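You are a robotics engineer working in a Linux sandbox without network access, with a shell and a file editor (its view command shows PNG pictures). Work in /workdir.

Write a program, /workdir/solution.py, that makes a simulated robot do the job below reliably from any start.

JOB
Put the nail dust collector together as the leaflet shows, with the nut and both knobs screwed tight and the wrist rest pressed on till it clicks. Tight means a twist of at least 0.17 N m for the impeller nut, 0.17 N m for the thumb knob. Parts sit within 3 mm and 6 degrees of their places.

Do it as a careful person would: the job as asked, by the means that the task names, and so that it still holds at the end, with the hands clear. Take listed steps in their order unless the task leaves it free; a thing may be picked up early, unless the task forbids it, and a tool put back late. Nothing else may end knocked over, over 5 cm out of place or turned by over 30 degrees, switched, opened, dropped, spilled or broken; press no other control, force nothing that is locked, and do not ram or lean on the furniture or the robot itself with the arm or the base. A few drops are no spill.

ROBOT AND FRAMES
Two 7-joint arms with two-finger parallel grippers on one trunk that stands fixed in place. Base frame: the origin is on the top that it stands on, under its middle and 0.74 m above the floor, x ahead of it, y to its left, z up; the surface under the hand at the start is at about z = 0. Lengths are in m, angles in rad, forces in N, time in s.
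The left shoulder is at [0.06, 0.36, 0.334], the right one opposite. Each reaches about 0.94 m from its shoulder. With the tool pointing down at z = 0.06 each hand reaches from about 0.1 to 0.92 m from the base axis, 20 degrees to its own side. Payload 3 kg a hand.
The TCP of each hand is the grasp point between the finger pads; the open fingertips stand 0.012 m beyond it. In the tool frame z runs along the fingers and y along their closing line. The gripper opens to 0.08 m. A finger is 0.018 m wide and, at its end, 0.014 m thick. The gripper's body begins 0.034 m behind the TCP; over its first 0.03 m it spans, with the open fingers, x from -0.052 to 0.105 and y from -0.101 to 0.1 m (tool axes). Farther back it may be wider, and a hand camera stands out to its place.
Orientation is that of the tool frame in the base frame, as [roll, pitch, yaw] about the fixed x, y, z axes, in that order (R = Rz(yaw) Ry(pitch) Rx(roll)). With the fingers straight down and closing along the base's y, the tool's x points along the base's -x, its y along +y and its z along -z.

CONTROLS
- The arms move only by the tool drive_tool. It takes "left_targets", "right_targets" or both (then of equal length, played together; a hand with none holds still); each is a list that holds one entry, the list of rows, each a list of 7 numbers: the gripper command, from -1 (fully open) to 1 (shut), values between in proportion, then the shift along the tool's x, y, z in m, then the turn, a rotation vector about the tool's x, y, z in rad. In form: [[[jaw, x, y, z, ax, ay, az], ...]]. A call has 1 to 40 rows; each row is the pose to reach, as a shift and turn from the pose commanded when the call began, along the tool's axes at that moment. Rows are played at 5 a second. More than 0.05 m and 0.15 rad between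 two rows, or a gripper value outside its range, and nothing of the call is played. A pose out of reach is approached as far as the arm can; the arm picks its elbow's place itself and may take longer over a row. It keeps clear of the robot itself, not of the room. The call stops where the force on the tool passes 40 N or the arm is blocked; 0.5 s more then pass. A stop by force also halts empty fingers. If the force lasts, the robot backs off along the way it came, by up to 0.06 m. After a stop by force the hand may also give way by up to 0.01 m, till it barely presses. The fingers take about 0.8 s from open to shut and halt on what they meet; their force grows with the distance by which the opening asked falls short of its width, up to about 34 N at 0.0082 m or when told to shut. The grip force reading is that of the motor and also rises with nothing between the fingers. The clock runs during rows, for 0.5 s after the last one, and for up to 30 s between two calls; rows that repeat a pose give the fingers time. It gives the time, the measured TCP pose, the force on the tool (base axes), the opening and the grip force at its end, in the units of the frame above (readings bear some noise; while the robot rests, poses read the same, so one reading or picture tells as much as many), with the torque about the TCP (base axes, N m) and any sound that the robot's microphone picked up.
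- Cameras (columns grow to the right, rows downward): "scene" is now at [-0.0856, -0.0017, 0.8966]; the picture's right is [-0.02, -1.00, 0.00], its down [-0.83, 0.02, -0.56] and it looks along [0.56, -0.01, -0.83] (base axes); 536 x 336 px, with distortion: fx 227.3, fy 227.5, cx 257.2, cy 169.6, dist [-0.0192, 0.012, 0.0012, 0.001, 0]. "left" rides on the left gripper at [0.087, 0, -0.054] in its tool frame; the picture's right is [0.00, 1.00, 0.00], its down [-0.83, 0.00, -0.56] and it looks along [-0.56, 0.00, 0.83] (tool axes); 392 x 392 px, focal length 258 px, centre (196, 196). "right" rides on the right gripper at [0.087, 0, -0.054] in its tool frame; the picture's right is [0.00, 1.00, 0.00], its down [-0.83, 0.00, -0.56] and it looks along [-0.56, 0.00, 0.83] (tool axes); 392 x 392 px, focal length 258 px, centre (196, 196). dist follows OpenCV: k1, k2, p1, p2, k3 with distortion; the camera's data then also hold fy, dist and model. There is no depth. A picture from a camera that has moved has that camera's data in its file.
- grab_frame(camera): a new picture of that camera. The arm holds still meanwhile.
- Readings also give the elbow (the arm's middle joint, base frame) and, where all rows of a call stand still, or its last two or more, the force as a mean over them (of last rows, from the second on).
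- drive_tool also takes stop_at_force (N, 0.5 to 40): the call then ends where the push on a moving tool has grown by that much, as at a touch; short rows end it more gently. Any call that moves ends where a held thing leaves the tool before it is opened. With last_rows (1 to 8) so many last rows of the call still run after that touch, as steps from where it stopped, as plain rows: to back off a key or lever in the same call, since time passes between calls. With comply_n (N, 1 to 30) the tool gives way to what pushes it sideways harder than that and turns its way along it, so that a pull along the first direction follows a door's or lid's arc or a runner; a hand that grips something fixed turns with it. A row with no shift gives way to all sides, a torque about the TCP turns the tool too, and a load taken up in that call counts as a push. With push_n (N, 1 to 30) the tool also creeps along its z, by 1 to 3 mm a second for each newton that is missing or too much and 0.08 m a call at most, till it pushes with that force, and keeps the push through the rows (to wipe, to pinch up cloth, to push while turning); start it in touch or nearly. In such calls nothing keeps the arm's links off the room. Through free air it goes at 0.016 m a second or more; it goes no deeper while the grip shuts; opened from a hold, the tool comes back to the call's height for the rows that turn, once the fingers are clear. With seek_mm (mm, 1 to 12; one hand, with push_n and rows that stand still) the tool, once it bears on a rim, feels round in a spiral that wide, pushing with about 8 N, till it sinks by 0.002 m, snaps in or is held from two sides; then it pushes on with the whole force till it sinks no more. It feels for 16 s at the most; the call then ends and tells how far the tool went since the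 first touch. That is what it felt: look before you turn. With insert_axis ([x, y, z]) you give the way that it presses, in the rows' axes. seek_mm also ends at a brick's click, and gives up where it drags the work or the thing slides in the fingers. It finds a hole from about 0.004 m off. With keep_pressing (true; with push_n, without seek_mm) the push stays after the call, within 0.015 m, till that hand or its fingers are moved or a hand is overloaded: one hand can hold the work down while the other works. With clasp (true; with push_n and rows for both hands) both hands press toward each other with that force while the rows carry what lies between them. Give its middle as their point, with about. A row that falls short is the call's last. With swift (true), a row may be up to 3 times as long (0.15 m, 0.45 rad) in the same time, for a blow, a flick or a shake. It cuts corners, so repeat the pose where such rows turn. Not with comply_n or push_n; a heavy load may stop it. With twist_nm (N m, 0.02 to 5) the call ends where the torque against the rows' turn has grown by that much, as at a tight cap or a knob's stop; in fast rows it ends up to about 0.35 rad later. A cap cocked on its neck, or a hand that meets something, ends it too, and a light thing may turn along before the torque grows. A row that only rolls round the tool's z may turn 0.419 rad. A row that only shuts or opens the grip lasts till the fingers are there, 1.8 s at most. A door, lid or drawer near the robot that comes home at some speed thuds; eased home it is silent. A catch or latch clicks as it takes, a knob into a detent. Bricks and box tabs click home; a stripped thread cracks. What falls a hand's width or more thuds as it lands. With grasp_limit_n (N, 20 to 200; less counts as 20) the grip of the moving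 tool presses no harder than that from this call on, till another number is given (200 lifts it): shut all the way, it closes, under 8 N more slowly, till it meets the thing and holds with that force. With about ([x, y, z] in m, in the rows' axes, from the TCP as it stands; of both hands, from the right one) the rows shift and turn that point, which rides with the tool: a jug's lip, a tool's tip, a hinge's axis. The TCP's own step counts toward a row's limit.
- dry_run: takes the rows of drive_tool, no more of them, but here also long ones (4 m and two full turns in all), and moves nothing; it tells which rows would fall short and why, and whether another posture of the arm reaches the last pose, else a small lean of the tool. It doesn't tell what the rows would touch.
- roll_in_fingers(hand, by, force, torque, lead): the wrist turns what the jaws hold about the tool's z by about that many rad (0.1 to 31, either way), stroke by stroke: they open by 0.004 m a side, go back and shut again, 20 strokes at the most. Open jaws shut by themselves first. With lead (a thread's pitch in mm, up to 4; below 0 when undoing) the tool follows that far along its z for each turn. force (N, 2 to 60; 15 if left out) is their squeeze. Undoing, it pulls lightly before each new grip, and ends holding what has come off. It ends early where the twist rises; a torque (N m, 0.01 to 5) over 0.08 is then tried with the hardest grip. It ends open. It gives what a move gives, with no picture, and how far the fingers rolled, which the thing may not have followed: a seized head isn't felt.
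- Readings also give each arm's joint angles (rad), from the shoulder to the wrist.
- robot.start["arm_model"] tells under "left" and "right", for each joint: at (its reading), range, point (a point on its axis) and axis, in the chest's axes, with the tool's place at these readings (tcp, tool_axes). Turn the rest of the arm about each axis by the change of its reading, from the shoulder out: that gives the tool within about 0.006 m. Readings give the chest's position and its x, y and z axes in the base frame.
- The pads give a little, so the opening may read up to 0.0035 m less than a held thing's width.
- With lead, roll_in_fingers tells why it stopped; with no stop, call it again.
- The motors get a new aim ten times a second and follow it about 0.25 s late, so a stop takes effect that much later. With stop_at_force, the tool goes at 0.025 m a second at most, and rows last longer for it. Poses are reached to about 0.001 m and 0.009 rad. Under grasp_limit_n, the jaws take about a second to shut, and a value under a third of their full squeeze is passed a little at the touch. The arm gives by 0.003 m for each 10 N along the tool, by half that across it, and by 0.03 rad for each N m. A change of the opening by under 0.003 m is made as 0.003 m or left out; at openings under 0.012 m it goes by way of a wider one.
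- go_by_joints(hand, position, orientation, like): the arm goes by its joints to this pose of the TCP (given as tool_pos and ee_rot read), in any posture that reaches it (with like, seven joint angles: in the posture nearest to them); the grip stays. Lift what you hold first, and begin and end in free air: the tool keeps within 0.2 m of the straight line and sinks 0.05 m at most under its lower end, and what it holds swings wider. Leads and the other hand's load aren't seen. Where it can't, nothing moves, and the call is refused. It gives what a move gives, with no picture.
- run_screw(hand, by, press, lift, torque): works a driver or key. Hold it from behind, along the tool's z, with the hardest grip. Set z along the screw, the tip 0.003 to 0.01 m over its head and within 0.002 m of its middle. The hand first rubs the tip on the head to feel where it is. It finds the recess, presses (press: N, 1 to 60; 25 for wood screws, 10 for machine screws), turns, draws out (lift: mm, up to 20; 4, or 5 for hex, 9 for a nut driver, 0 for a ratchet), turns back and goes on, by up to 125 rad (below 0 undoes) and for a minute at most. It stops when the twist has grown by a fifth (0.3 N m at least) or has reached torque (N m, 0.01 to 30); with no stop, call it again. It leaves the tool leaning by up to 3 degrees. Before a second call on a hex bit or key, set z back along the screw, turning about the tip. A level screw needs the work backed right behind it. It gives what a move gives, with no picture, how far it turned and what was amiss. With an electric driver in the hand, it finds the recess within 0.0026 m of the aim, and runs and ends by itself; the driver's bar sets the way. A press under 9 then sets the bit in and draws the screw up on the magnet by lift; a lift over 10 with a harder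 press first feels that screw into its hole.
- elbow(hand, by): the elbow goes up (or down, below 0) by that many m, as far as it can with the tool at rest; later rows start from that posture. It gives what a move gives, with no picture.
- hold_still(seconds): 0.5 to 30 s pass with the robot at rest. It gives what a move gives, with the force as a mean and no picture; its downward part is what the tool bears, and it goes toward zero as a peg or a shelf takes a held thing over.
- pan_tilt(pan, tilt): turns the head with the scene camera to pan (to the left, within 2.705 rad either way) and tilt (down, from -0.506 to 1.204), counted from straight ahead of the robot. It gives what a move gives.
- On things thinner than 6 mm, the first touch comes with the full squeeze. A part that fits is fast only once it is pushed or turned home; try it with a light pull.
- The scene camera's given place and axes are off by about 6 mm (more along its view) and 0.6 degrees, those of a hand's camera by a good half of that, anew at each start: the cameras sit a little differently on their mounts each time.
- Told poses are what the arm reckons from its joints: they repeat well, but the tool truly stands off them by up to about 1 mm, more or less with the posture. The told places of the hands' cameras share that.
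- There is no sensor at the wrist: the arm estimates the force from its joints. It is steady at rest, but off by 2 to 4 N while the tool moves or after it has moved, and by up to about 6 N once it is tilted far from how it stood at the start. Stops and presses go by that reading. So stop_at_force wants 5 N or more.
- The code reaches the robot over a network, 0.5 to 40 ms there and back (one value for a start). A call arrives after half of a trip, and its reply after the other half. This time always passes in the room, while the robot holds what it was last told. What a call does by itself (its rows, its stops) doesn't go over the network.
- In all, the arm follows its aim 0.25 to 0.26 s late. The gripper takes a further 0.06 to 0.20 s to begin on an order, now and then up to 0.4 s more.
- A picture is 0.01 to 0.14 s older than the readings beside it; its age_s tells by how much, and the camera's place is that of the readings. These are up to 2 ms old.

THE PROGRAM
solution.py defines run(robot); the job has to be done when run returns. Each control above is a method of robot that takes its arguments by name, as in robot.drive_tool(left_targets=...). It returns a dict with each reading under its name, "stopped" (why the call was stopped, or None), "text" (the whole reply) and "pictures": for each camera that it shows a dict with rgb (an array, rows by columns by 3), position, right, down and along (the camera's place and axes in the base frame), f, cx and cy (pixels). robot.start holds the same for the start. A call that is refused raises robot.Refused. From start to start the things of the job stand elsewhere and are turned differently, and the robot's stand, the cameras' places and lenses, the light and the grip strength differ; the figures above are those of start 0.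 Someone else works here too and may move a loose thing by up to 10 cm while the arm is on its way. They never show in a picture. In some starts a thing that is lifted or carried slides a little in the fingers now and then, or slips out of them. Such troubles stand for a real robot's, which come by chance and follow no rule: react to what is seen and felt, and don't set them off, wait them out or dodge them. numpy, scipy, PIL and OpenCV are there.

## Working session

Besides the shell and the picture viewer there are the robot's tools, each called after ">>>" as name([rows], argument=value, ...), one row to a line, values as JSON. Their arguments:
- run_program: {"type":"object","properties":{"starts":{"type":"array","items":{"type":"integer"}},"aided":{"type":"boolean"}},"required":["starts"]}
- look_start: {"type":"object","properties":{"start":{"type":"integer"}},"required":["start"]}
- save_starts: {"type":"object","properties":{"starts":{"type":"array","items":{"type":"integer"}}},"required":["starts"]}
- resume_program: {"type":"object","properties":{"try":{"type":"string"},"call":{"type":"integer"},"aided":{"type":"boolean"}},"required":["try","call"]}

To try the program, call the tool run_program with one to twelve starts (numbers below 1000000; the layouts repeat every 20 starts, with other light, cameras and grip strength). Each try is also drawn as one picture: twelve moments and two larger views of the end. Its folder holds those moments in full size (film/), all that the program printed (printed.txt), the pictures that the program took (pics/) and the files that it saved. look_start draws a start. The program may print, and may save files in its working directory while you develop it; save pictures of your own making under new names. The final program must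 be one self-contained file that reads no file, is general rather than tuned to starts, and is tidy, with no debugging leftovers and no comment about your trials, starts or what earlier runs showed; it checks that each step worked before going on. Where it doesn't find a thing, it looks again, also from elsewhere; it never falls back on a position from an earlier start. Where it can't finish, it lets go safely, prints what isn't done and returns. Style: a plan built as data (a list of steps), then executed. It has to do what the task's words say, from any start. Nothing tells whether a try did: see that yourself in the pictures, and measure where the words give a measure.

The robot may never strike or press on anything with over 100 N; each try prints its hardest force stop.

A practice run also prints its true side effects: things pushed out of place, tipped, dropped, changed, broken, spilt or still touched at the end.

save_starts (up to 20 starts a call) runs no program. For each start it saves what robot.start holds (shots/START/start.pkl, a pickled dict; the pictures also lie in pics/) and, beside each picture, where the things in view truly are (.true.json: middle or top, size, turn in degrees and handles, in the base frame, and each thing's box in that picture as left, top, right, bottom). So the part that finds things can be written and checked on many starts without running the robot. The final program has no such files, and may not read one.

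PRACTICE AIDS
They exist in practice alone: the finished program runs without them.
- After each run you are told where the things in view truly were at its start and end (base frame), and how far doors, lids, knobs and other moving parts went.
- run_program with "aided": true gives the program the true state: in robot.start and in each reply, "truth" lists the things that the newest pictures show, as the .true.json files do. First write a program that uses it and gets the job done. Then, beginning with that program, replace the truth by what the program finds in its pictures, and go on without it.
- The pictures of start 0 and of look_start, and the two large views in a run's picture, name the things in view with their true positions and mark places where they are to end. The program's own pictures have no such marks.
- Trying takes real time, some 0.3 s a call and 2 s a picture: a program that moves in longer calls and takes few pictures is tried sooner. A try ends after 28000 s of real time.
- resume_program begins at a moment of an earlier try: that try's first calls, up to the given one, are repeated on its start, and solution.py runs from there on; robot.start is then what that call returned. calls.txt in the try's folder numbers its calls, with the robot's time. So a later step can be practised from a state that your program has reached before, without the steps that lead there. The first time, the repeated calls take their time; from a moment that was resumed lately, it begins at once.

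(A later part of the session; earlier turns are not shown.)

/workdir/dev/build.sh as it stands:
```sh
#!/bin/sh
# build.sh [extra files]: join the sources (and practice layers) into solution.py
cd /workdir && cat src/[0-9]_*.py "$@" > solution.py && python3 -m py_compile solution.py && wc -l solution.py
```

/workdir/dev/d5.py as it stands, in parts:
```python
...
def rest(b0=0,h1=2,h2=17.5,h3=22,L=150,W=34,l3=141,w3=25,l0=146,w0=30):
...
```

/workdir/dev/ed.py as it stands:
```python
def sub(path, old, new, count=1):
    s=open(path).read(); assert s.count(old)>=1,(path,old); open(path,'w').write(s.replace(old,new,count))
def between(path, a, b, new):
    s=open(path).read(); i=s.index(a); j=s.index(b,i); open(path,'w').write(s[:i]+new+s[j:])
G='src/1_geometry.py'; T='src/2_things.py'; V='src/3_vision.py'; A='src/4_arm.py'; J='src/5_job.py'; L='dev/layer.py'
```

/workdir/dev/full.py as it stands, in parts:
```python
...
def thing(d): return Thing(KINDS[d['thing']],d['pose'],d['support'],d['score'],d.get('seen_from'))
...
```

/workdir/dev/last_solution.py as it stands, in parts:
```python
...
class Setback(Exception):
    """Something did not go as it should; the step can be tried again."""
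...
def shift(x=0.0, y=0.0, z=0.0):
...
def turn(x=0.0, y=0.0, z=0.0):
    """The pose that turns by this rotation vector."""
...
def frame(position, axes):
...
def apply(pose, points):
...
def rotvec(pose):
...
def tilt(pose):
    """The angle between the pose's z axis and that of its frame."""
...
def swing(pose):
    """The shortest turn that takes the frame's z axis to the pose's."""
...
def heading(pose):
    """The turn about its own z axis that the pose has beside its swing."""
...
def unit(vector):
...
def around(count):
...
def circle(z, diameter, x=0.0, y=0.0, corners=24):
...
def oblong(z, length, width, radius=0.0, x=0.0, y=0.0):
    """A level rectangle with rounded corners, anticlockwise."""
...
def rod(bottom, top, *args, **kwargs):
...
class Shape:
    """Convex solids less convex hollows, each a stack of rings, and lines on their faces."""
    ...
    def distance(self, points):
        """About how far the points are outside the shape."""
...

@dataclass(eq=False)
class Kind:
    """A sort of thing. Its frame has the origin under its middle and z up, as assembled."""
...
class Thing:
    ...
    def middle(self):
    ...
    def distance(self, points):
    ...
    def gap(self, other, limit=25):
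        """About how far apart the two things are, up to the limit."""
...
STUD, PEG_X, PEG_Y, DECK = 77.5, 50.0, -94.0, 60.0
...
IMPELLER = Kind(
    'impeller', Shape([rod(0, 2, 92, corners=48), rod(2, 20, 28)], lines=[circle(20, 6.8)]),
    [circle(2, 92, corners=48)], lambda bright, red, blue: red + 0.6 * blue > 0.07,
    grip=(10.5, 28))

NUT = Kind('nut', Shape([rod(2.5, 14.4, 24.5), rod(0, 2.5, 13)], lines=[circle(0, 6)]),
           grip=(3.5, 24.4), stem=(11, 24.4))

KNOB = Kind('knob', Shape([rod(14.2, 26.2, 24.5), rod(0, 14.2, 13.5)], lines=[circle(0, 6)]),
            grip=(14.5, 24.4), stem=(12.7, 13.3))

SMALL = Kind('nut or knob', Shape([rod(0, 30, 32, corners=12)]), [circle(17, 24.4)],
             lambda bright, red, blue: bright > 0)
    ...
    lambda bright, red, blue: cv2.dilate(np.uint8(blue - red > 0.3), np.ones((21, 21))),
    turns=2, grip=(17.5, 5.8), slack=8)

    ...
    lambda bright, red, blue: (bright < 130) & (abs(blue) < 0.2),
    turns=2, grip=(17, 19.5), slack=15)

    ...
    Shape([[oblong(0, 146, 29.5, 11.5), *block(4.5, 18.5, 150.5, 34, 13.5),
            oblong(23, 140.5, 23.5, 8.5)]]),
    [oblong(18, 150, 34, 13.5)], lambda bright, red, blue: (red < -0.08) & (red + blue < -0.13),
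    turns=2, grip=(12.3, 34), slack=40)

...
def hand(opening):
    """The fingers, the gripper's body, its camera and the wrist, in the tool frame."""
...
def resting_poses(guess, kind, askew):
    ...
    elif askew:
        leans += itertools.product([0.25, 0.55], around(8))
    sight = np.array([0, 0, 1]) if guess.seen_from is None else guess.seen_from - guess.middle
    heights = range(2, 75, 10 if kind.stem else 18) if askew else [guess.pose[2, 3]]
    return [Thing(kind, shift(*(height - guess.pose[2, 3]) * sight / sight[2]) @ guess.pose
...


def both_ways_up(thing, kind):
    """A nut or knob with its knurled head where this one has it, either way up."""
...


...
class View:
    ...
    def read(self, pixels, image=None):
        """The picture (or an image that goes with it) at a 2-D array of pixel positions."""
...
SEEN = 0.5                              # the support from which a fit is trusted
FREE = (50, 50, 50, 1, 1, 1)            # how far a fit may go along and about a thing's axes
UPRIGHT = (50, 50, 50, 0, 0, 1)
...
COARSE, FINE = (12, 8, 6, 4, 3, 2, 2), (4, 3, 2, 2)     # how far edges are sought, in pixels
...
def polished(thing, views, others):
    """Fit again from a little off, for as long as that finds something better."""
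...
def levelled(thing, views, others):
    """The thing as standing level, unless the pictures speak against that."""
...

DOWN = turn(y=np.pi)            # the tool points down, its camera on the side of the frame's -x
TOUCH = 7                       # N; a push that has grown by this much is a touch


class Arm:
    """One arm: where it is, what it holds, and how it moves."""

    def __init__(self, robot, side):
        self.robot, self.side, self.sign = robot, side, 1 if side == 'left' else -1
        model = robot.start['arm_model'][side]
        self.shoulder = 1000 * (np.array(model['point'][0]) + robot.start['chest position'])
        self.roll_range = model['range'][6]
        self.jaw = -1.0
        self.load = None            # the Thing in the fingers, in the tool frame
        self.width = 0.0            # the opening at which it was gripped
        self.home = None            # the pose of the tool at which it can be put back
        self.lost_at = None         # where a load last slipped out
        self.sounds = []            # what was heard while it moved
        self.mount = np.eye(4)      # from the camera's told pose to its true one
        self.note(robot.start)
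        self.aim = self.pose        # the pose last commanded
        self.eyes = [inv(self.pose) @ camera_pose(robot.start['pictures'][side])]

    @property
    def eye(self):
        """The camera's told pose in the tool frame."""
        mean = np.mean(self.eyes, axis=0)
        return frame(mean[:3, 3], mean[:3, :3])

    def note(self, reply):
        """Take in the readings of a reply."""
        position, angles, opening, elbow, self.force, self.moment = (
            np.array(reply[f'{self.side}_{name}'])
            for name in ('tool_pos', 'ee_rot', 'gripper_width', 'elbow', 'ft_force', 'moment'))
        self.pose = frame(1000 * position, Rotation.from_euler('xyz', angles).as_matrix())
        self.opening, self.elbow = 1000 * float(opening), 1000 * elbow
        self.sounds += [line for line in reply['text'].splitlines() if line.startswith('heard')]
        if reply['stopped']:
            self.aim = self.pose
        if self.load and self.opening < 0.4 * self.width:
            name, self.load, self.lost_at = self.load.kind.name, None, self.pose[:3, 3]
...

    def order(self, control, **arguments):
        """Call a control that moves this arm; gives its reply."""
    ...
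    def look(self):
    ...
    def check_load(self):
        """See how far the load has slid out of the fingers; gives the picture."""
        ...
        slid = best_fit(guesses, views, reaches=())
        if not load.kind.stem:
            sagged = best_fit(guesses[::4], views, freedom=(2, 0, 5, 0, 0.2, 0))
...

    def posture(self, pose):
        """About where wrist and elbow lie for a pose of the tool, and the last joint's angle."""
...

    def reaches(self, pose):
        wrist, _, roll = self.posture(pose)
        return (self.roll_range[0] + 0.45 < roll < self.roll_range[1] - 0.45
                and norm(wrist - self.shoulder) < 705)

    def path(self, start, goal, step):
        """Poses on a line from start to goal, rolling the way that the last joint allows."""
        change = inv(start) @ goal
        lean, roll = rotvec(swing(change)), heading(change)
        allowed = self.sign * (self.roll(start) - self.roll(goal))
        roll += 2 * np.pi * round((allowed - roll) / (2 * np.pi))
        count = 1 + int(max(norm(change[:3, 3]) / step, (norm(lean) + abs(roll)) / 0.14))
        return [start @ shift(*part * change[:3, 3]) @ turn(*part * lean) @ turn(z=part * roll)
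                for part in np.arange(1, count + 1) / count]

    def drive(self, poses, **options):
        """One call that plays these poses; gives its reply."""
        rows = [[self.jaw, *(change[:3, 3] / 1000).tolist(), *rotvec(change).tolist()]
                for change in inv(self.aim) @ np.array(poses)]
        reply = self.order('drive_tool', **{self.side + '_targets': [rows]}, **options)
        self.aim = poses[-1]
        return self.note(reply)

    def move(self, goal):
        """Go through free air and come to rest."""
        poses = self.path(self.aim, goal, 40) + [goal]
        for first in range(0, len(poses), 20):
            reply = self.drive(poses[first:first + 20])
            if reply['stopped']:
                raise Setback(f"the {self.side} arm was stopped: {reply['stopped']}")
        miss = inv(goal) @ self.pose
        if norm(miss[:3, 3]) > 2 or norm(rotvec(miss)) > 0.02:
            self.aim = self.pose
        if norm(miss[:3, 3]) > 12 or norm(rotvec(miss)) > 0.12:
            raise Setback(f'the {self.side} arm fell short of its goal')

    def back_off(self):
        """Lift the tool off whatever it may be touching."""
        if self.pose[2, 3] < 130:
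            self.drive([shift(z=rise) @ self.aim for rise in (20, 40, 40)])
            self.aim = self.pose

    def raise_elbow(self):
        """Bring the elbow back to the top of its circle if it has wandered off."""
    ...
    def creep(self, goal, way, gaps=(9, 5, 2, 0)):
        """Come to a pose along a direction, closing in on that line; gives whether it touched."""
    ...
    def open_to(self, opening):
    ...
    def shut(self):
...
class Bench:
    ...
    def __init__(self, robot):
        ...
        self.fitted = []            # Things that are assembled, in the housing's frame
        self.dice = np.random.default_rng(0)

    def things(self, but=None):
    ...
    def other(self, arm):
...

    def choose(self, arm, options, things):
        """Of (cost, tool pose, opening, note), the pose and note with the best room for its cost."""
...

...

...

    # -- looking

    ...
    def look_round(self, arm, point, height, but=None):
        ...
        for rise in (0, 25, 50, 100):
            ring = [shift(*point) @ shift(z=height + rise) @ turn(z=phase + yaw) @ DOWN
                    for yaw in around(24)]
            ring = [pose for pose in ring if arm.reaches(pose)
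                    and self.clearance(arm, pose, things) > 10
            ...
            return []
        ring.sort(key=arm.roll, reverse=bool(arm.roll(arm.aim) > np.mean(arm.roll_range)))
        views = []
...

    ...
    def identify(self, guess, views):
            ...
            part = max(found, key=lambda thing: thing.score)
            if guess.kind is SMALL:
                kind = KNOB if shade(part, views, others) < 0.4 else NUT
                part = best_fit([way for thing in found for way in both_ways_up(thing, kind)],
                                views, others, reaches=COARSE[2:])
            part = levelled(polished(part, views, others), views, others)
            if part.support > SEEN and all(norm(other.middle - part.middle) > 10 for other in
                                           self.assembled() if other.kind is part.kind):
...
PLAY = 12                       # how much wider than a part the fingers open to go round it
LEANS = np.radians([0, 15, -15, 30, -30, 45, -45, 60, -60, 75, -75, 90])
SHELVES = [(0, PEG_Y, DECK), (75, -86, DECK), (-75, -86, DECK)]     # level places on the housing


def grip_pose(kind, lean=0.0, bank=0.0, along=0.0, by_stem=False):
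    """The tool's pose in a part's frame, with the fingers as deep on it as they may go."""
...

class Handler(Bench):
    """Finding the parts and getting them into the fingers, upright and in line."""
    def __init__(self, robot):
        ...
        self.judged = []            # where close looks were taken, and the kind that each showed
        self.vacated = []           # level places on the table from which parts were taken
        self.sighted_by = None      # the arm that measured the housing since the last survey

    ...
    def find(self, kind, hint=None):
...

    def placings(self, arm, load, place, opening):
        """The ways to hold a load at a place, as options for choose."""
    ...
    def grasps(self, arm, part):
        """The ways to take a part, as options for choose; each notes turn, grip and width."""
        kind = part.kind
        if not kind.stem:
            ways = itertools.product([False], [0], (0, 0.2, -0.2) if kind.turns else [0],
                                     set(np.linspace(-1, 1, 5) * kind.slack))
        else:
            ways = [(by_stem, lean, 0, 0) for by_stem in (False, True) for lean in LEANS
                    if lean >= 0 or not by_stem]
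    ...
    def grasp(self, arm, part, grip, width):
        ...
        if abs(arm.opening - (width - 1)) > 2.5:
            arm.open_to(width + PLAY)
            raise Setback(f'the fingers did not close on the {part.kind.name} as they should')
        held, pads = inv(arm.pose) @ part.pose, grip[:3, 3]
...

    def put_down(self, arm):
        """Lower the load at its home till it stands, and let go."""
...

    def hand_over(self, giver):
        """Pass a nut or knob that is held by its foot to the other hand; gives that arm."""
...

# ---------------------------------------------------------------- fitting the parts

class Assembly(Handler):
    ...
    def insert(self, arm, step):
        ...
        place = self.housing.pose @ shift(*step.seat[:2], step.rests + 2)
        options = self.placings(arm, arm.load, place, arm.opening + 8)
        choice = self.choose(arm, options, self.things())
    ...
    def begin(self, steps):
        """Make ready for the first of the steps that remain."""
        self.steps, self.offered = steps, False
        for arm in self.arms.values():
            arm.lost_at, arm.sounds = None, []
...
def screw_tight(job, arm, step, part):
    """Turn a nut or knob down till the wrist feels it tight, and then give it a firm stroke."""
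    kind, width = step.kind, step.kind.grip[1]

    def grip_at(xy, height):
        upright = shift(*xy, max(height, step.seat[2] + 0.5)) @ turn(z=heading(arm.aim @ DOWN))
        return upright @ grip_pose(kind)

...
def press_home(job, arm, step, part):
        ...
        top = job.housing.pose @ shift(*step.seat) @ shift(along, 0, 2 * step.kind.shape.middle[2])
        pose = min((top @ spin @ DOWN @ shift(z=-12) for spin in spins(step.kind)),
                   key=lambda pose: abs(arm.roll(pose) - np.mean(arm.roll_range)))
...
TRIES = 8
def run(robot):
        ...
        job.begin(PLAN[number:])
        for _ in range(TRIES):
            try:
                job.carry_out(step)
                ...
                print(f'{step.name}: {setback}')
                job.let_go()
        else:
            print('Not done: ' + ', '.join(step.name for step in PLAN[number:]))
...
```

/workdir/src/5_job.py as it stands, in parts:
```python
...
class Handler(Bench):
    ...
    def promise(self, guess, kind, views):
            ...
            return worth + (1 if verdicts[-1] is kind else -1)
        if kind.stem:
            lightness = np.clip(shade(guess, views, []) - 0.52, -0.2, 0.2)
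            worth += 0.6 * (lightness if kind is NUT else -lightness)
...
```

View /workdir/pics/d11.png

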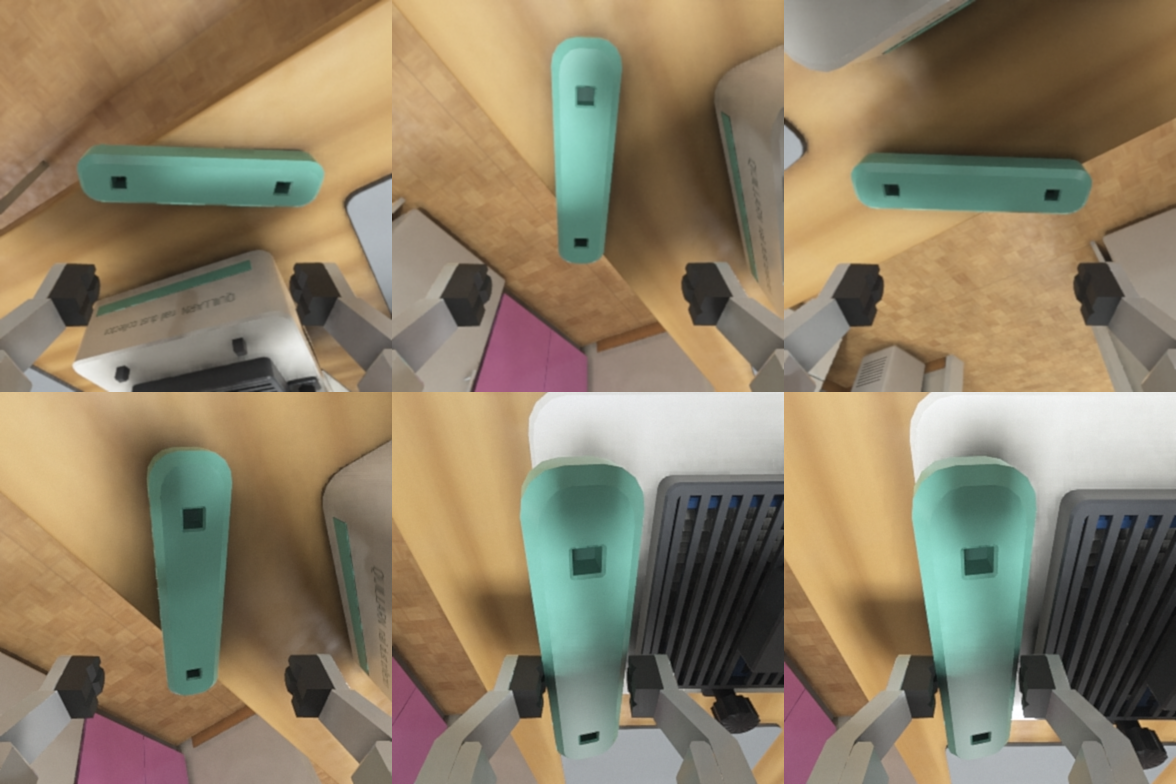

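```bash
cd /workdir && for r in 014_start2 014_start3 015_start3 015_start4 019_start0 020_start6 020_start9 021_start25 021_start14 021_start11 021_start19; do echo == $r; grep -n -B4 "SETBACK.*slipped" runs/$r/log.txt | grep -v "fit\|best\|insert\|pick" | sed 's/f\[.*w\([0-9.]*\) q5-7\[[^]]*\]\S*/w\1/' | cut -c1-170 | awk '/INJECT/{inj=1} {buf=buf"\n"$0} /SETBACK/{if(!inj) print buf; buf=""; inj=0}' ; done 2>/dev/null | grep -v "^--\|^$" | head -90
```

```text
== 014_start2
77-[  65  114.2]    drive r n4  (502.2 -360.6 159.7 h135.1 t0.5) w26.6 right joints allow a turn about the tool's z of: [4.363, -1.222]
78-[  66  117.2]    drive r n9  (537.6 -58.9 160.3 h164.9 t0.2) w26.6 right joints allow a turn about the tool's z of: [4.363, -1.92]
79-[  67  118.2]    drive r n3  (537.8 -57.7 104.7 h164.9 t0.2) w0.0 right joints allow a turn about the tool's z of: [5.061, -1.92] | stopped in row 3 (right hand): the 
80:[  67  118.2] SETBACK the impeller slipped out of the fingers
== 014_start3
92-[  74  124.5]    drive r n3  (467.0 -152.6 171.1 h-15.2 t0.1) w26.2 right joints allow a turn about the tool's z of: [1.222, -4.363]
93-[  74  124.5] put_down right 
94-[  75  129.1]    drive r n20  (512.8 -398.0 160.7 h134.7 t0.2) w25.3 right joints allow a turn about the tool's z of: [4.363, -1.222]
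95-[  76  130.7]    drive r n4  (512.6 -397.7 58.3 h134.8 t0.2) w0.0 right joints allow a turn about the tool's z of: [5.236, -1.92] | stopped in row 4 (right hand): the 
96:[  76  130.7] SETBACK the impeller slipped out of the fingers
== 015_start3
253-[ 188  323.5]    drive r n2  (563.4 -161.3 105.0 h158.8 t0.3) w23.4 e67 
256-[ 189  324.6]    drive r n3  (563.7 -160.6 160.4 h158.7 t0.3) w0.0 e51 stopped in row 3 (right hand): the held thing left the tool; the commanded pose is now the meas
257:[ 189  324.6] SETBACK the nut slipped out of the fingers
== 015_start4
592-[ 453 1165.5]    drive r n2 {'stop_at_force': 7} (582.3 -31.8 90.3 h88.1 t13.1) w46.1 e31 
593-[ 454 1166.4]    drive r n2 {'stop_at_force': 7} (581.9 -31.1 86.4 h88.0 t13.1) w46.1 e31 
594-[ 455 1167.8]    drive r n2  (582.3 -31.1 86.2 h88.0 t13.0) w34.3 e31 
595-[ 456 1168.6]    drive r n2  (581.9 -31.1 117.0 h87.9 t13.0) w0.0 e29 stopped in row 2 (right hand): the held thing left the tool; the commanded pose is now the measu
596:[ 456 1168.6] SETBACK the wrist rest slipped out of the fingers
629-[ 484 1215.0]    drive r n2 {'stop_at_force': 7} (585.6 -31.3 91.0 h88.2 t13.1) w45.6 e33 
630-[ 485 1215.9]    drive r n2 {'stop_at_force': 7} (584.4 -31.7 86.6 h88.2 t13.2) w45.6 e34 
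631-[ 486 1217.2]    drive r n2  (585.5 -32.0 86.4 h88.1 t13.1) w34.3 e34 
632-[ 487 1218.1]    drive r n2  (584.9 -31.7 116.9 h88.1 t13.1) w0.0 e33 stopped in row 2 (right hand): the held thing left the tool; the commanded pose is now the measu
633:[ 487 1218.1] SETBACK the wrist rest slipped out of the fingers
666-[ 515 1262.7]    drive r n2 {'stop_at_force': 7} (581.5 -30.9 91.0 h88.8 t13.4) w46.1 e25 
667-[ 516 1263.6]    drive r n2 {'stop_at_force': 7} (581.2 -31.1 87.3 h88.8 t13.4) w46.1 e26 
668-[ 517 1264.7]    drive r n2  (581.7 -30.9 87.4 h88.8 t13.4) w34.0 e26 
669-[ 518 1265.6]    drive r n2  (580.9 -30.5 116.9 h88.8 t13.4) w0.0 e20 stopped in row 2 (right hand): the held thing left the tool; the commanded pose is now the measu
670:[ 518 1265.6] SETBACK the wrist rest slipped out of the fingers
703-[ 546 1309.5]    drive r n2 {'stop_at_force': 7} (575.4 -29.9 90.6 h89.3 t15.0) w45.6 e36 
704-[ 547 1310.5]    drive r n2 {'stop_at_force': 7} (574.2 -29.9 86.7 h89.2 t14.5) w45.6 e35 
705-[ 548 1312.1]    drive r n2  (574.8 -29.9 86.9 h89.2 t14.5) w34.3 e35 
706-[ 549 1312.8]    drive r n2  (573.5 -30.0 116.8 h89.0 t14.5) w0.0 e34 stopped in row 2 (right hand): the held thing left the tool; the commanded pose is now the measu
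707:[ 549 1312.8] SETBACK the wrist rest slipped out of the fingers
== 019_start0
267-[ 203  499.5]    drive l n3  (454.2 323.2 125.6 h-49.7 t0.1) w5.0 e2 
268-[ 204  500.9]    drive l n12  (476.0 172.3 125.7 h-31.8 t0.1) w0.0 e4 stopped in row 5 (left hand): the held thing left the tool; the commanded pose is now the measur
269:[ 204  500.9] SETBACK the filter slipped out of the fingers
324-[ 250  594.6]    drive l n2 {'stop_at_force': 7} (467.2 232.3 39.2 h-37.8 t0.0) w18.0 e4 
325-[ 251  595.5]    drive l n2 {'stop_at_force': 7} (466.9 232.4 35.3 h-37.8 t0.0) w18.0 e4 
326-[ 252  596.9]    drive l n2  (467.0 232.4 35.3 h-37.8 t0.0) w5.0 e4 
327-[ 253  598.1]    drive l n2  (466.9 232.5 64.9 h-37.7 t0.0) w0.0 e3 stopped in row 2 (left hand): the held thing left the tool; the commanded pose is now the measured
328:[ 253  598.1] SETBACK the filter slipped out of the fingers
740-[ 568 1450.5]    drive r n2  (621.6 -417.8 60.7 h107.3 t0.9) w33.1 e47 
743-[ 569 1451.7]    drive r n2  (621.9 -417.8 80.8 h107.3 t0.8) w0.0 e45 stopped in row 2 (right hand): the held thing left the tool; the commanded pose is now the measu
744:[ 569 1451.7] SETBACK the wrist rest slipped out of the fingers
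== 020_start6
78-[  67  122.5]    drive r n2 {'stop_at_force': 7} (447.4 -461.9 32.6 h-60.2 t0.1) w39.9 e14 
79-[  68  123.2]    drive r n1 {'stop_at_force': 7} (447.3 -461.9 28.9 h-59.7 t0.1) w39.9 e14 
80-[  69  124.3]    drive r n2  (447.3 -461.8 28.9 h-59.7 t0.1) w26.9 e14 
81-[  70  125.3]    drive r n2  (447.5 -461.8 58.8 h-59.7 t0.1) w0.0 e13 stopped in row 2 (right hand): the held thing left the tool; the commanded pose is now the measur
82:[  70  125.3] SETBACK the impeller slipped out of the fingers
371-[ 285  634.8]    drive l n3  (433.8 251.8 124.7 h-67.0 t0.1) w5.3 e7 
372-[ 286  637.0]    drive l n12  (509.4 -52.5 124.4 h-82.7 t0.2) w0.0 e85 heard: thud | stopped in row 9 (left hand): the held thing left the tool; the commanded pose is
373:[ 286  637.0] SETBACK the filter slipped out of the fingers
== 020_start9
774-[ 590 1452.1]    drive r n2  (591.0 -234.4 60.1 h76.6 t0.4) w33.1 e45 
777-[ 591 1453.2]    drive r n3  (591.3 -234.8 125.0 h76.2 t0.4) w0.0 e36 stopped in row 3 (right hand): the held thing left the tool; the commanded pose is now the measu
778:[ 591 1453.2] SETBACK the wrist rest slipped out of the fingers
== 021_start25
598-[ 447  941.5]    drive l n2 {'stop_at_force': 7} (536.9 121.0 37.5 h-49.0 t2.4) w32.0 e13 
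599-[ 448  942.5]    drive l n2 {'stop_at_force': 7} (535.8 121.2 33.2 h-49.1 t2.8) w32.0 e12 
600-[ 449  943.8]    drive l n2  (535.8 121.1 33.2 h-49.1 t2.8) w18.6 e12 
601-[ 450  944.9]    drive l n2  (535.9 121.0 63.3 h-49.1 t2.8) w0.0 e12 stopped in row 2 (left hand): the held thing left the tool; the commanded pose is now the measure
602:[ 450  944.9] SETBACK the grille slipped out of the fingers
== 021_start14
730-[ 512 1122.0]    drive l n2 {'stop_at_force': 7} (596.0 217.1 38.6 h-94.7 t0.2) w31.6 e2 
731-[ 513 1122.9]    drive l n2 {'stop_at_force': 7} (596.0 216.5 34.8 h-94.7 t0.3) w31.6 e1 
732-[ 514 1124.3]    drive l n2  (596.0 216.7 34.7 h-94.7 t0.3) w18.7 e1 
733-[ 515 1125.3]    drive l n2  (595.8 217.2 64.7 h-94.7 t0.3) w0.0 e2 stopped in row 2 (left hand): the held thing left the tool; the commanded pose is now the measured
734:[ 515 1125.3] SETBACK the grille slipped out of the fingers
1088-[ 765 1714.2] carry_out second knob tight
1089-[ 765 1714.2] survey  
1090-[ 766 1715.2]    drive r n2  (474.5 -281.9 79.8 h180.0 t29.5) w25.2 e87 
1091-[ 767 1720.6]    drive r n20  (471.1 -421.1 264.4 h46.6 t7.7) w0.0 e233 heard: thud | stopped in row 20 (right hand): the held thing left the tool; the commanded pos
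1092:[ 767 1720.6] SETBACK the knob slipped out of the fingers
2242-[1736 3127.9]    drive r n3  (707.0 -157.8 124.8 h56.8 t11.5) w33.3 e3 
2243-[1737 3129.2]    drive r n6  (619.9 -87.9 125.1 h81.0 t1.4) w0.0 e8 stopped in row 5 (right hand): the held thing left the tool; the commanded pose is now the measur
2244:[1737 3129.2] SETBACK the wrist rest slipped out of the fingers
== 021_start11
== 021_start19
```

```bash
cd /workdir && cp -r src dev/src_v21 && cat > /tmp/e1.py <<'E'
exec(open('dev/ed.py').read())
# ---- things
between(T, "@dataclass(eq=False)\nclass Kind:", "@dataclass(eq=False)\nclass Thing:", '''DOWN = turn(y=np.pi)            # the tool points down, its camera on the side of the frame's -x
PLAY = 12                       # how much wider than a part the fingers open to go round it


@dataclass(eq=False)
class Pinch:
    """Two opposite faces by which a thing can be taken."""
    tips: np.ndarray            # the deepest place of the fingertips, with the tool's axes
    width: float
    slack: float = 0.0          # how far along the tool's x the fingers may lie from there


def from_above(z, *sizes):
    return [Pinch(shift(z=z) @ DOWN, *sizes)]


def from_below(z, *sizes):
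    return [Pinch(shift(z=z), *sizes)]


def from_side(yaw, reach, z, *sizes):
    return [Pinch(turn(z=yaw) @ shift(0, reach, z) @ turn(x=np.pi / 2) @ turn(z=roll), *sizes)
            for roll in around(2)]


@dataclass(frozen=True)
class Grip:
    """A way to use a pinch: leaning about the closing line, banking across it, or off centre."""
    pinch: Pinch
    lean: float = 0.0
    bank: float = 0.0
    along: float = 0.0

    @property
    def opening(self):
        return self.pinch.width + PLAY

    @property
    def pads(self):
        """The place between the pads in the part's frame, with the axes of the pinch."""
        depth = (8 * abs(np.cos(self.lean)) + 9 * abs(np.sin(self.lean))
                 + self.opening / 2 * abs(self.bank))
        return self.pinch.tips @ shift(self.along, 0, -depth)

    @property
    def pose(self):
        """The tool's pose in the part's frame."""
        return self.pads @ turn(y=self.lean) @ turn(x=self.bank) @ shift(z=-4)


@dataclass(eq=False)
class Kind:
    """A sort of thing. Its frame has the origin under its middle and z up, as assembled."""
    name: str
    shape: Shape
    pattern: list = ()          # rings that mark it out from above; the first has its colour
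    tint: Callable = None       # from brightness, redness and blueness to 'may be its colour'
    turns: int = 0              # how often it looks the same in a full turn; 0 if it is round
    waist: float = 0.0          # the height of the middle of its widest part
    faces: int = 2              # on how many faces round its x axis it can lie
    pinches: list = ()          # it is fitted with the first of these

    @property
    def small(self):
        return self.shape.radius < 25

    @property
    def grip(self):
        return Grip(self.pinches[0])

    @property
    def spins(self):
        """The turns about its z axis that leave it the same."""
        return [turn(z=angle) for angle in around(self.turns or 24)]


''')
sub(T, """    'impeller', Shape([rod(0, 2, 92, corners=48), rod(2, 20, 28)], lines=[circle(20, 6.8)]),
""", """    'impeller',
    Shape([rod(0, 2, 92, corners=48), rod(2, 20, 28)], lines=[circle(0, 6.8), circle(20, 6.8)]),
""")
sub(T, "    grip=(10.5, 28))", "    waist=1, pinches=from_above(10.5, 28) + from_side(0, 28, 5, 10))")
sub(T, "grip=(3.5, 24.4), stem=(11, 24.4))", "waist=8.4, pinches=from_above(3.5, 24.4) + from_below(11, 24.4))")
sub(T, "grip=(14.5, 24.4), stem=(12.7, 13.3))", "waist=20.2, pinches=from_above(14.5, 24.4) + from_below(12.7, 13.3))")
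sub(T, "    turns=2, grip=(17.5, 5.8), slack=8)", """    turns=2, waist=7.7, pinches=from_above(17.5, 5.8, 8) + from_side(0, 40, 7.7, 15.5, 30)
    + from_side(np.pi / 2, 40, 7.7, 15.5, 30))""")
sub(T, "    turns=2, grip=(17, 19.5), slack=15)", """    turns=2, waist=7, pinches=from_above(17, 19.5, 15) + from_side(0, 46, 7, 14, 30)
    + from_side(np.pi / 2, 70, 2, 4))""")
sub(T, "            oblong(23, 140.5, 23.5, 8.5)]]),", """            oblong(23, 140.5, 23.5, 8.5)]],
          lines=[oblong(0, 9, 9, x=side * PEG_X) for side in (1, -1)]),""")
sub(T, "    turns=2, grip=(12.3, 34), slack=40)", """    turns=2, waist=11.5, faces=4,
    pinches=from_above(12.3, 34, 40) + from_below(10.7, 34, 40) + from_side(0, 2, 11.5, 23, 44))""")
sub(T, "    if kind.stem:\n", "    if kind.small:\n")
sub(T, "itertools.product([0.25, 0.55], around(8))", "itertools.product([0.25, 0.55, 0.9, 1.3], around(8))")
sub(T, "10 if kind.stem else 18", "10 if kind.small else 18")
s=open(T).read(); i=s.index("def both_ways_up")
open(T,'w').write(s[:i]+'''def ways_up(thing, kind):
    """A part of this kind on each of its faces, with its widest part where the thing has it."""
    waist = thing.pose @ shift(z=thing.kind.waist)
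    return [Thing(kind, waist @ turn(x=angle) @ shift(z=-kind.waist))
            for angle in around(kind.faces)]
''')
# ---- arm
sub(A, "DOWN = turn(y=np.pi)            # the tool points down, its camera on the side of the frame's -x\n", "")
sub(A, "is a touch\n", "is a touch\nNEAREST, FARTHEST = 230, 705    # how far from the shoulder the wrist works\n")
sub(A, "        self.roll_range = model['range'][6]\n", "        self.roll_range, self.easy_joints = model['range'][6], model['at']\n")
sub(A, "        self.sounds += [", "        self.last_joint = reply[f'{self.side}_joint angles'][6]\n        self.sounds += [")
sub(A, "if not load.kind.stem:", "if not load.kind.small:")
between(A, "    def reaches(self, pose):", "    def back_off(self):", '''    def reaches(self, pose):
        """Whether the arm takes a pose with its elbow up and its joints short of their ends."""
        wrist, elbow, roll = self.posture(pose)
        elbow, shoulder = apply(inv(pose), [elbow, self.shoulder])[:, :2]
        return (self.roll_range[0] + 0.45 < roll < self.roll_range[1] - 0.45
                and NEAREST < norm(wrist - self.shoulder) < FARTHEST
                and elbow @ unit(shoulder) > 90)

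    def uncramped(self, pose):
        """The pose, moved outward if it lies too near the shoulder."""
        outward = shift(*10 * unit((pose[:3, 3] - self.shoulder) * [1, 1, 0]))
        while norm(self.posture(pose)[0] - self.shoulder) < NEAREST + 5:
            pose = outward @ pose
        return pose

    def path(self, start, goal, step, unwind=False):
        """Poses on a line from start to goal; unwinding, it rolls as the last joint allows."""
        change = inv(start) @ goal
        lean, roll = rotvec(swing(change)), heading(change)
        if unwind:
            allowed = self.sign * (self.last_joint - self.roll(goal))
            roll += 2 * np.pi * round((allowed - roll) / (2 * np.pi))
        count = 1 + int(max(norm(change[:3, 3]) / step, (norm(lean) + abs(roll)) / 0.14))
        return [start @ shift(*part * change[:3, 3]) @ turn(*part * lean) @ turn(z=part * roll)
                for part in np.arange(1, count + 1) / count]

    def targets(self, poses):
        return {self.side + '_targets': [[
            [self.jaw, *(change[:3, 3] / 1000).tolist(), *rotvec(change).tolist()]
            for change in inv(self.aim) @ np.array(poses)]]}

    def can_follow(self, poses):
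        sparse = poses[::-1 - len(poses) // 40][::-1]
        return 'every row is in reach' in self.order('dry_run', **self.targets(sparse))['text']

    def drive(self, poses, **options):
        """One call that plays these poses; gives its reply."""
        reply = self.order('drive_tool', **self.targets(poses), **options)
        self.aim = poses[-1]
        return self.note(reply)

    def follow(self, poses):
        """Go through free air and come to rest."""
        poses = poses + poses[-1:]
        for first in range(0, len(poses), 20):
            reply = self.drive(poses[first:first + 20])
            miss = inv(self.aim) @ self.pose
            if norm(miss[:3, 3]) > 2 or norm(rotvec(miss)) > 0.02:
                self.aim = self.pose
            if reply['stopped']:
                raise Setback(f"the {self.side} arm was stopped: {reply['stopped']}")
            if norm(miss[:3, 3]) > 12 or norm(rotvec(miss)) > 0.12:
                raise Setback(f'the {self.side} arm fell short of its goal')

    def move(self, goal):
        self.follow(self.path(self.aim, goal, 40))

    def untangle(self, goal):
        """Rise as far as may be, and go by the joints to a pose in an easy posture."""
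        self.drive([shift(z=rise) @ self.aim for rise in (30, 60, 90, 120)])
        self.aim = self.pose
        angles = Rotation.from_matrix(goal[:3, :3]).as_euler('xyz')
        self.note(self.order('go_by_joints', hand=self.side, position=(goal[:3, 3] / 1000).tolist(),
                             orientation=angles.tolist(),
                             like=[*self.easy_joints[:6], float(self.roll(goal))]))
        self.aim = self.pose

''')
E
python3 /tmp/e1.py; grep -n "stem\|grip_pose\|spins(\|both_ways\|\.grip\b\|vacated\|slack" src/5_job.py | wc -l
```

```text
37
```

```bash
cd /workdir && cat > /tmp/e2.py <<'E'
exec(open('dev/ed.py').read())
between(A, "        poses = poses + poses[-1:]\n", "    def move(self, goal):", '''        poses = poses + poses[-1:]
        for first in range(0, len(poses), 20):
            reply = self.drive(poses[first:first + 20])
            if reply['stopped']:
                raise Setback(f"the {self.side} arm was stopped: {reply['stopped']}")
        miss = inv(poses[-1]) @ self.pose
        if norm(miss[:3, 3]) > 2 or norm(rotvec(miss)) > 0.02:
            self.aim = self.pose
        if norm(miss[:3, 3]) > 12 or norm(rotvec(miss)) > 0.12:
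            raise Setback(f'the {self.side} arm fell short of its goal')

''')
sub(J, "        self.dice = np.random.default_rng(0)\n", "        self.setbacks = 0           # how many the step in hand has met\n        self.dice = np.random.default_rng(0)\n")
between(J, "    def choose(self, arm, options, things):", "    # -- looking", '''    def choose(self, arm, options, things, usable=lambda note: True):
        """Of (cost, tool pose, opening, note), the pose and note with the best room for its cost.

        After setbacks the costs are shaken, so that the same choice is not made over and over.
        """
        options = [(cost + self.dice.uniform(0, self.setbacks), *rest) for cost, *rest in options]
        best, best_worth = None, -np.inf
        for cost, pose, opening, note in sorted(options, key=lambda option: option[0]):
            if 8 - cost <= best_worth:
                break
            room = 8 if arm.reaches(pose) else 0
            for back in (0, 15, 40):
                if room > 1.5:
                    room = min(room, self.clearance(arm, pose @ shift(z=-back), things, opening))
            if room > 1.5 and room - cost > best_worth and usable(note):
                best, best_worth = (pose, note), room - cost
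        return best

    def travel(self, arm, goal, but=None):
        """Go to a pose in free air by the lowest way that is clear and that the arm can follow."""
        arm.raise_elbow()
        things, start = self.things(but), arm.aim
        needed = min(12, *[self.clearance(arm, pose, things) - 1 for pose in (start, goal)])
        ways = [(0, 0)] * int(norm(goal[:2, 3] - start[:2, 3]) < 30)
        ways += [(height, 0) for height in (80, 95, 110, 125, 145, 170, 230)]
        for height, out in ways + [(260, 80), (340, 80)]:
            up, over = (arm.uncramped(shift(out, 0, max(height - pose[2, 3], 0)) @ pose)
                        for pose in (start, goal))
            legs = [(one, two, unwind) for one, two, unwind in
                    ((start, up, False), (up, over, True), (over, goal, False))
                    if not np.allclose(one, two, atol=1e-3)]
            poses = [pose for *ends, unwind in legs for pose in arm.path(*ends, 20, unwind)]
            if (all(self.clearance(arm, pose, things) >= needed for pose in poses)
                    and arm.can_follow(poses + [goal])):
                for _, stop, unwind in legs:
                    arm.follow(arm.path(arm.aim, stop, 40, unwind))
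                    arm.raise_elbow()
                return
        raise Setback(f'there is no clear way for the {arm.side} arm')

    def park(self, arm):
        self.travel(arm, arm.parking)

''')
sub(A, "        self.jaw = -1.0\n", "        self.parking = shift(470, self.sign * 470, 330) @ DOWN\n        self.jaw = -1.0\n")
sub(A, "    def untangle(self, goal):", "    def untangle(self):")
between(A, '        """Rise as far as may be, and go', "    def back_off(self):", '''        """Rise as far as may be, and go by the joints to park in an easy posture."""
        self.drive([shift(z=rise) @ self.aim for rise in (30, 60, 90, 120)])
        self.aim, position = self.pose, self.parking[:3, 3] / 1000
        angles = Rotation.from_matrix(self.parking[:3, :3]).as_euler('xyz')
        self.note(self.order('go_by_joints', hand=self.side, position=position.tolist(),
                             orientation=angles.tolist(), like=self.easy_joints))
        self.aim = self.pose

''')
sub(J, "reverse=bool(arm.roll(arm.aim) > np.mean(arm.roll_range)))", "reverse=bool(arm.last_joint > np.mean(arm.roll_range)))")
sub(J, """            ring = [shift(*point) @ shift(z=height + rise) @ turn(z=phase + yaw) @ DOWN
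                    for yaw in around(24)]
""", """            over = arm.uncramped(shift(*point) @ shift(z=height + rise) @ DOWN)
            ring = [over @ turn(z=phase + yaw) for yaw in around(24)]
""")
between(J, "            if guess.kind is SMALL:\n                kind = KNOB", "            part = levelled(polished(part, views, others), views, others)\n            if part.support > SEEN and all", '''            kind = part.kind
            if kind.small:
                kind = KNOB if shade(part, views, others) < 0.4 else NUT
            part = best_fit([way for thing in found for way in ways_up(thing, kind)],
                            views, others, reaches=COARSE[2:])
''')
between(J, "PLAY = 12  ", "class Handler(Bench):", '''LEANS = np.radians([0, 15, -15, 30, -30, 45, -45, 60, -60, 75, -75, 90])
SHELVES = [(0, PEG_Y, DECK), (75, -86, DECK), (-75, -86, DECK)]     # level places on the housing


''')
sub(J, "        self.vacated = []           # level places on the table from which parts were taken\n", "")
s=open(J).read().replace("kind.stem","kind.small"); open(J,'w').write(s)
between(J, "    def placings(self, arm, load, place, opening):", "    def put_down(self, arm):", '''    def open_places(self, kind, near):
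        """Places on the table beside the housing with room for a part, the best first."""
        grid = itertools.product((-80, -40, 0, 40), np.arange(-350, 351, 25), [0])
        places = self.housing.middle * [1, 1, 0] + list(grid)
        room = np.min([thing.distance(places + [0, 0, 12]) for thing in self.things()], axis=0)
        room -= kind.shape.radius
        order = np.argsort(norm(places - near, axis=1) / 8 - np.minimum(room, 70))
        return [shift(*places[index]) for index in order if room[index] > 8][:12:3]

    def placings(self, arm, load, place, opening, spins):
        """The ways to hold a load at a place, as options for choose."""
        for spin in spins:
            pose = place @ spin @ inv(load.pose)
            yield 0.5 * abs(arm.roll(pose) - np.mean(arm.roll_range)), pose, opening, place @ spin

    def shelving(self, arm, load):
        """The tool's pose and the place for standing a load upright, or None."""
        places = ([self.housing.pose @ shift(*shelf) for shelf in SHELVES] if load.kind.small
                  else self.open_places(load.kind, arm.pose[:3, 3]))
        for place in places:
            options = self.placings(arm, load, place, load.kind.grip.opening, ALL_ROUND)
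            choice = self.choose(arm, options, self.things())
            if choice:
                return choice

    def grips(self, kind, pinch, leans):
        banks = (0, 0.2, -0.2) if kind.turns else [0]
        return [Grip(pinch, *way) for way in
                itertools.product(leans, banks, set(np.linspace(-1, 1, 5) * pinch.slack))]

    def plan_grasp(self, arm, part):
        """The best way to take a part: the tool's pose, and the part's spin and the grip."""
        kind, options = part.kind, []

        @lru_cache(maxsize=None)
        def usable(grip):
            load = Thing(kind, inv(grip.pose))
            if not kind.small and Thing(hand(round(grip.opening)), np.eye(4)).gap(load) < 0.5:
                return False
            if grip.pinch is not kind.grip.pinch:
                return bool(self.plan_taking(self.other(arm), load, grip.opening, np.eye(4)))
            return grip.lean == 0 or bool(self.shelving(arm, load))

        for pinch in kind.pinches:
            for grip, spin in itertools.product(self.grips(kind, pinch, LEANS), kind.spins):
                pose = part.pose @ spin @ grip.pose
                if tilt(pose @ DOWN) < 0.85:
                    cost = (4 * tilt(pose @ DOWN) + 3 * abs(pose[2, 1]) + 15 * abs(grip.bank)
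                            + 0.06 * abs(grip.along) + 0.2 * abs(arm.roll(pose) - arm.last_joint)
                            + (3 * (grip.lean != 0) + 4 * abs(grip.lean)
                               if pinch is kind.grip.pinch else 12))
                    options.append((cost, pose, grip.opening, (spin, grip)))
        return self.choose(arm, options, self.things(but=part), lambda note: usable(note[1]))

    def pick(self, arm, part, views, spin, grip):
        """Take a part up with one of its grips."""
        kind, others, upright = part.kind, self.things(but=part), tilt(part.pose) < 1e-3
        arm.open_to(grip.opening + 30)
        self.travel(arm, part.pose @ spin @ grip.pose @ shift(z=-40), but=part)
        last = arm.look()
        part = fit(part, [*views, last], others, UPRIGHT if upright else FREE, FINE)
        if fit(part, [last], others, reaches=()).support < 0.6 * SEEN:
            raise Setback(f'the {kind.name} is not where it was')
        self.reach_round(arm, part, part.pose @ spin @ grip.pose, grip.opening)
        self.grasp(arm, Thing(kind, part.pose @ spin), grip)
        self.lift(arm, part)

    def reach_round(self, arm, part, pose, opening):
        """Bring the open fingers round a part from just above it."""
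        arm.open_to(opening)
        if arm.creep(pose, pose[:3, 2], gaps=(20, 9, 4, 0)):
            if norm(arm.pose[:3, 3] - pose[:3, 3]) > 5:
                raise Setback(f'the fingers met something on their way to the {part.kind.name}')
            arm.move(arm.aim @ shift(z=-1.5))

    def grasp(self, arm, part, grip):
        """Shut the fingers on a part and reckon how it lies between them."""
        arm.shut()
        if abs(arm.opening - (grip.pinch.width - 1)) > 2.5:
            arm.open_to(grip.opening)
            raise Setback(f'the fingers did not close on the {part.kind.name} as they should')
        pads = inv(arm.pose) @ part.pose @ grip.pads
        pads = shift(pads[0, 3], 0, pads[2, 3]) @ turn(y=np.arctan2(pads[0, 2], pads[2, 2]))
        arm.load, arm.width = Thing(part.kind, pads @ inv(grip.pads)), arm.opening

    def lift(self, arm, part):
        arm.home, arm.lost_at = arm.pose, None
        self.loose = [thing for thing in self.loose if part.distance(thing.middle) > 8]
        arm.move(shift(z=30) @ arm.aim)

    def move_clear(self, arm, part):
        """Take a hemmed-in nut or knob anyhow and lay it in the open; gives it as it lies there."""
        heights = apply(part.pose, part.kind.shape.points)[:, 2]
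        foot = shift(*part.middle[:2], heights.min()) @ turn(z=heading(self.housing.pose))
        options = []
        for spin, lean, aside, tips in itertools.product(
                ALL_ROUND, LEANS[:7], (0, 4, -4), np.arange(3, np.ptp(heights) - 7, 4)):
            pads = shift(aside, 0, tips + 8 * np.cos(lean) + 9 * abs(np.sin(lean)))
            grip = spin @ pads @ DOWN @ turn(y=lean) @ shift(z=-4)
            options.append((2 * abs(lean) + (abs(aside) + tips) / 4, foot @ grip, 46, grip))
        choice = self.choose(arm, options, self.things(but=part))
        if choice is None:
            raise Setback(f'there is no room to grip the {part.kind.name}')
        pose, grip = choice
        options = [option for place in self.open_places(part.kind, part.middle) for option in
                   self.placings(arm, Thing(SMALL, inv(grip)), place, 46, ALL_ROUND)]
        choice = self.choose(arm, options, self.things(but=part))
        if choice is None:
            raise Setback(f'there is no room to lay the {part.kind.name} down')
        self.travel(arm, pose @ shift(z=-45), but=part)
        self.reach_round(arm, part, pose, 46)
        arm.shut()
        if arm.opening < 8:
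            raise Setback(f'the {part.kind.name} is not where it was')
        arm.load, arm.width = Thing(part.kind, inv(arm.pose) @ part.pose), arm.opening
        self.lift(arm, part)
        arm.home, place = choice
        self.put_down(arm)
        return Thing(SMALL, place)

''')
between(J, "    def hand_over(self, giver):", "# ---------------------------------------------------------------- fitting the parts", '''    def plan_passing(self, giver, load, opening):
        """The giver's pose for passing a load, and the taker's with the spin and grip; or None."""
        taker, kind = self.other(giver), load.kind
        place = shift(560, 0, 200) @ turn(x=-taker.sign * np.pi / 2)
        options = [(cost + 2 * tilt(pose @ DOWN) + 2 * (1 - pose[2, 0]), pose, opening, pose)
                   for cost, pose, *_ in self.placings(giver, load, place, opening, ALL_ROUND)]
        grips = self.grips(kind, kind.grip.pinch, LEANS[:5])

        def taking(giving):
            ways = [(giving @ load.pose @ spin @ grip.pose @ shift(z=-1.5), spin, grip)
                    for grip in grips if not grip.bank for spin in kind.spins]
            return self.choose(
                taker, [(abs(grip.lean) + 0.02 * abs(grip.along)
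                         + 0.3 * abs(taker.roll(pose) - np.mean(taker.roll_range)),
                         pose, grip.opening + 6, (spin, grip)) for pose, spin, grip in ways],
                self.things() + [Thing(hand(round(opening)), giving)])

        choice = self.choose(giver, options, self.things(), taking)
        return choice and (choice[0], taking(choice[0])[1])

    def hand_over(self, giver):
        """Pass a part to the other hand, which takes it as it is fitted; gives that arm."""
        taker, kind = self.other(giver), giver.load.kind
        plan = self.plan_passing(giver, giver.load, giver.opening)
        if plan is None:
            raise Setback(f'there is no room to hand the {kind.name} over')
        giving, (spin, grip) = plan
        self.travel(giver, giving)
        giver.check_load()
        part = Thing(kind, giver.pose @ giver.load.pose @ spin)
        pose = part.pose @ grip.pose @ shift(z=-1.5)
        taker.open_to(grip.opening + 6)
        self.travel(taker, pose @ shift(z=-120))
        try:
            taker.move(pose @ shift(z=-30))
            if taker.creep(pose, pose[:3, 2]) and norm(taker.pose[:3, 3] - pose[:3, 3]) > 3:
                raise Setback(f'the hands met while passing the {kind.name}')
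            self.grasp(taker, part, grip)
        except Setback:
            taker.move(pose @ shift(z=-120))
            self.park(taker)
            raise
        taker.home = None
        giver.open_to(giver.opening + 2 * PLAY)
        giver.move(giver.aim @ shift(z=-100))
        self.park(giver)
        return taker

    def stand_up(self, arm):
        """Stand the part that an arm holds upright in a free place; gives it as it stands."""
        kind, choice = arm.load.kind, self.shelving(arm, arm.load)
        if choice is None:
            raise Setback(f'there is no room to stand the {kind.name} up')
        arm.home, place = choice
        self.put_down(arm)
        return Thing(SMALL if kind.small else kind, place)

    def fetch(self, kind):
        """Gives the arm that holds a part of this kind ready to go on."""
        hint = None
        for _ in range(4):
            arm, part, views = self.find(kind, hint)
            choice = self.plan_grasp(arm, part)
            if choice is None and not kind.small:
                raise Setback(f'there is no room to grip the {kind.name}')
            if choice is None:
                hint = self.move_clear(arm, part)
                continue
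            spin, grip = choice[1]
            self.pick(arm, part, views, spin, grip)
            if grip.pinch is not kind.grip.pinch:
                arm = self.hand_over(arm)
            elif grip.lean == 0 and (tilt(part.pose) < 1e-3 or not kind.small):
                return arm
            hint = self.stand_up(arm)
        raise Setback(f'the {kind.name} will not stand upright')

    def let_go(self):
        """Put down whatever is held, and take the hands out of the way."""
        for arm in sorted(self.arms.values(), key=lambda arm: arm.load is not None):
            for attempt in range(4):
                try:
                    arm.back_off()
                    if attempt > 1:
                        arm.untangle()
                    if arm.load and arm.home is None:
                        self.stand_up(arm)
                    elif arm.load:
                        self.put_down(arm)
                    self.park(arm)
                    break
                except Setback as setback:
                    print(f'while letting go: {setback}')


''')
sub(J, "return bool(self.plan_taking(self.other(arm), load, grip.opening, np.eye(4)))", "return bool(self.plan_passing(arm, load, grip.pinch.width))")
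sub(J, "options = self.placings(arm, arm.load, place, arm.opening + 8)", "options = self.placings(arm, arm.load, place, arm.opening + 8, kind.spins)")
sub(J, """        if kind.small:
            guesses = [way for guess in guesses for way in both_ways_up(guess, kind)]
""", """        guesses = [way for guess in guesses for way in ways_up(guess, kind)]
""")
sub(J, "kind, width = step.kind, step.kind.grip[1]", "kind, width = step.kind, step.kind.grip.pinch.width")
sub(J, "upright @ grip_pose(kind)", "upright @ kind.grip.pose")
sub(J, "arm.open_to(width + PLAY)\n        job.travel", "arm.open_to(kind.grip.opening)\n        job.travel")
sub(J, "spins(step.kind)", "step.kind.spins")
sub(J, "        self.steps, self.offered = steps, False\n", "        self.steps, self.offered, self.setbacks = steps, False, 0\n")
sub(J, "        for _ in range(TRIES):\n", "        while job.setbacks < TRIES:\n")
sub(J, "                job.let_go()\n        else:", "                job.setbacks += 1\n                job.let_go()\n        else:")
sub(T, "return [turn(z=angle) for angle in around(self.turns or 24)]", "return ALL_ROUND[::24 // self.turns] if self.turns else ALL_ROUND")
sub(T, "PLAY = 12  ", "ALL_ROUND = [turn(z=angle) for angle in around(24)]\nPLAY = 12  ")
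sub(J, "ring = [over @ turn(z=phase + yaw) for yaw in around(24)]", "ring = [over @ turn(z=phase) @ spin for spin in ALL_ROUND]")
E
python3 /tmp/e2.py; dev/build.sh dev/layer.py; grep -n "stem\|grip_pose\|spins(\|both_ways\|vacated" src/*.py; cat dev/d10.py | head -40
```

```text
1589 solution.py
src/2_things.py:77:    def spins(self):
exec(open('dev/full.py').read())
for s in map(int,sys.argv[1:]):
    run=f'020_start{s}'; eps=episodes(run); n=0
    for ep in eps:
        if ep['name']=='survey' and len(ep['things'])>1:
            kinds=[KINDS[k['kind']] for k in ep['args'][1]]
            if SMALL not in kinds or len(ep['fitted']) not in(1,4): continue
            n+=1
            if n>3: continue
            job=job_for(ep); V=[view_of(run,d) for d in ep['views']]
            h=job.standing(HOUSING,V,around(90),job.housing); l=job.standing(LEAFLET,V,np.linspace(.85,2.3,30),job.leaflet)
            job.spot_parts(V,kinds)
            TT={tuple(t['centre']):t['name'] for v in V for t in v.truth if 'knob' in t['name'] or 'nut' in t['name']}
            out=[]
            for g in job.loose+job.doubtful:
                if g.kind is SMALL:
                    nm=[n_[-4:] for c,n_ in TT.items() if norm(1000*np.array(c[:2])-g.middle[:2])<15]
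                    if nm or g.score>.45: out.append(f"{nm[0].strip() if nm else 'H' if job.over_housing(g) else '-'} {g.score:.2f}/{shade(g,V,[]):.2f}")
            print(s,len(ep['fitted']),f'h{h.support:.2f} l{l.support:.2f}',' | '.join(out))
```

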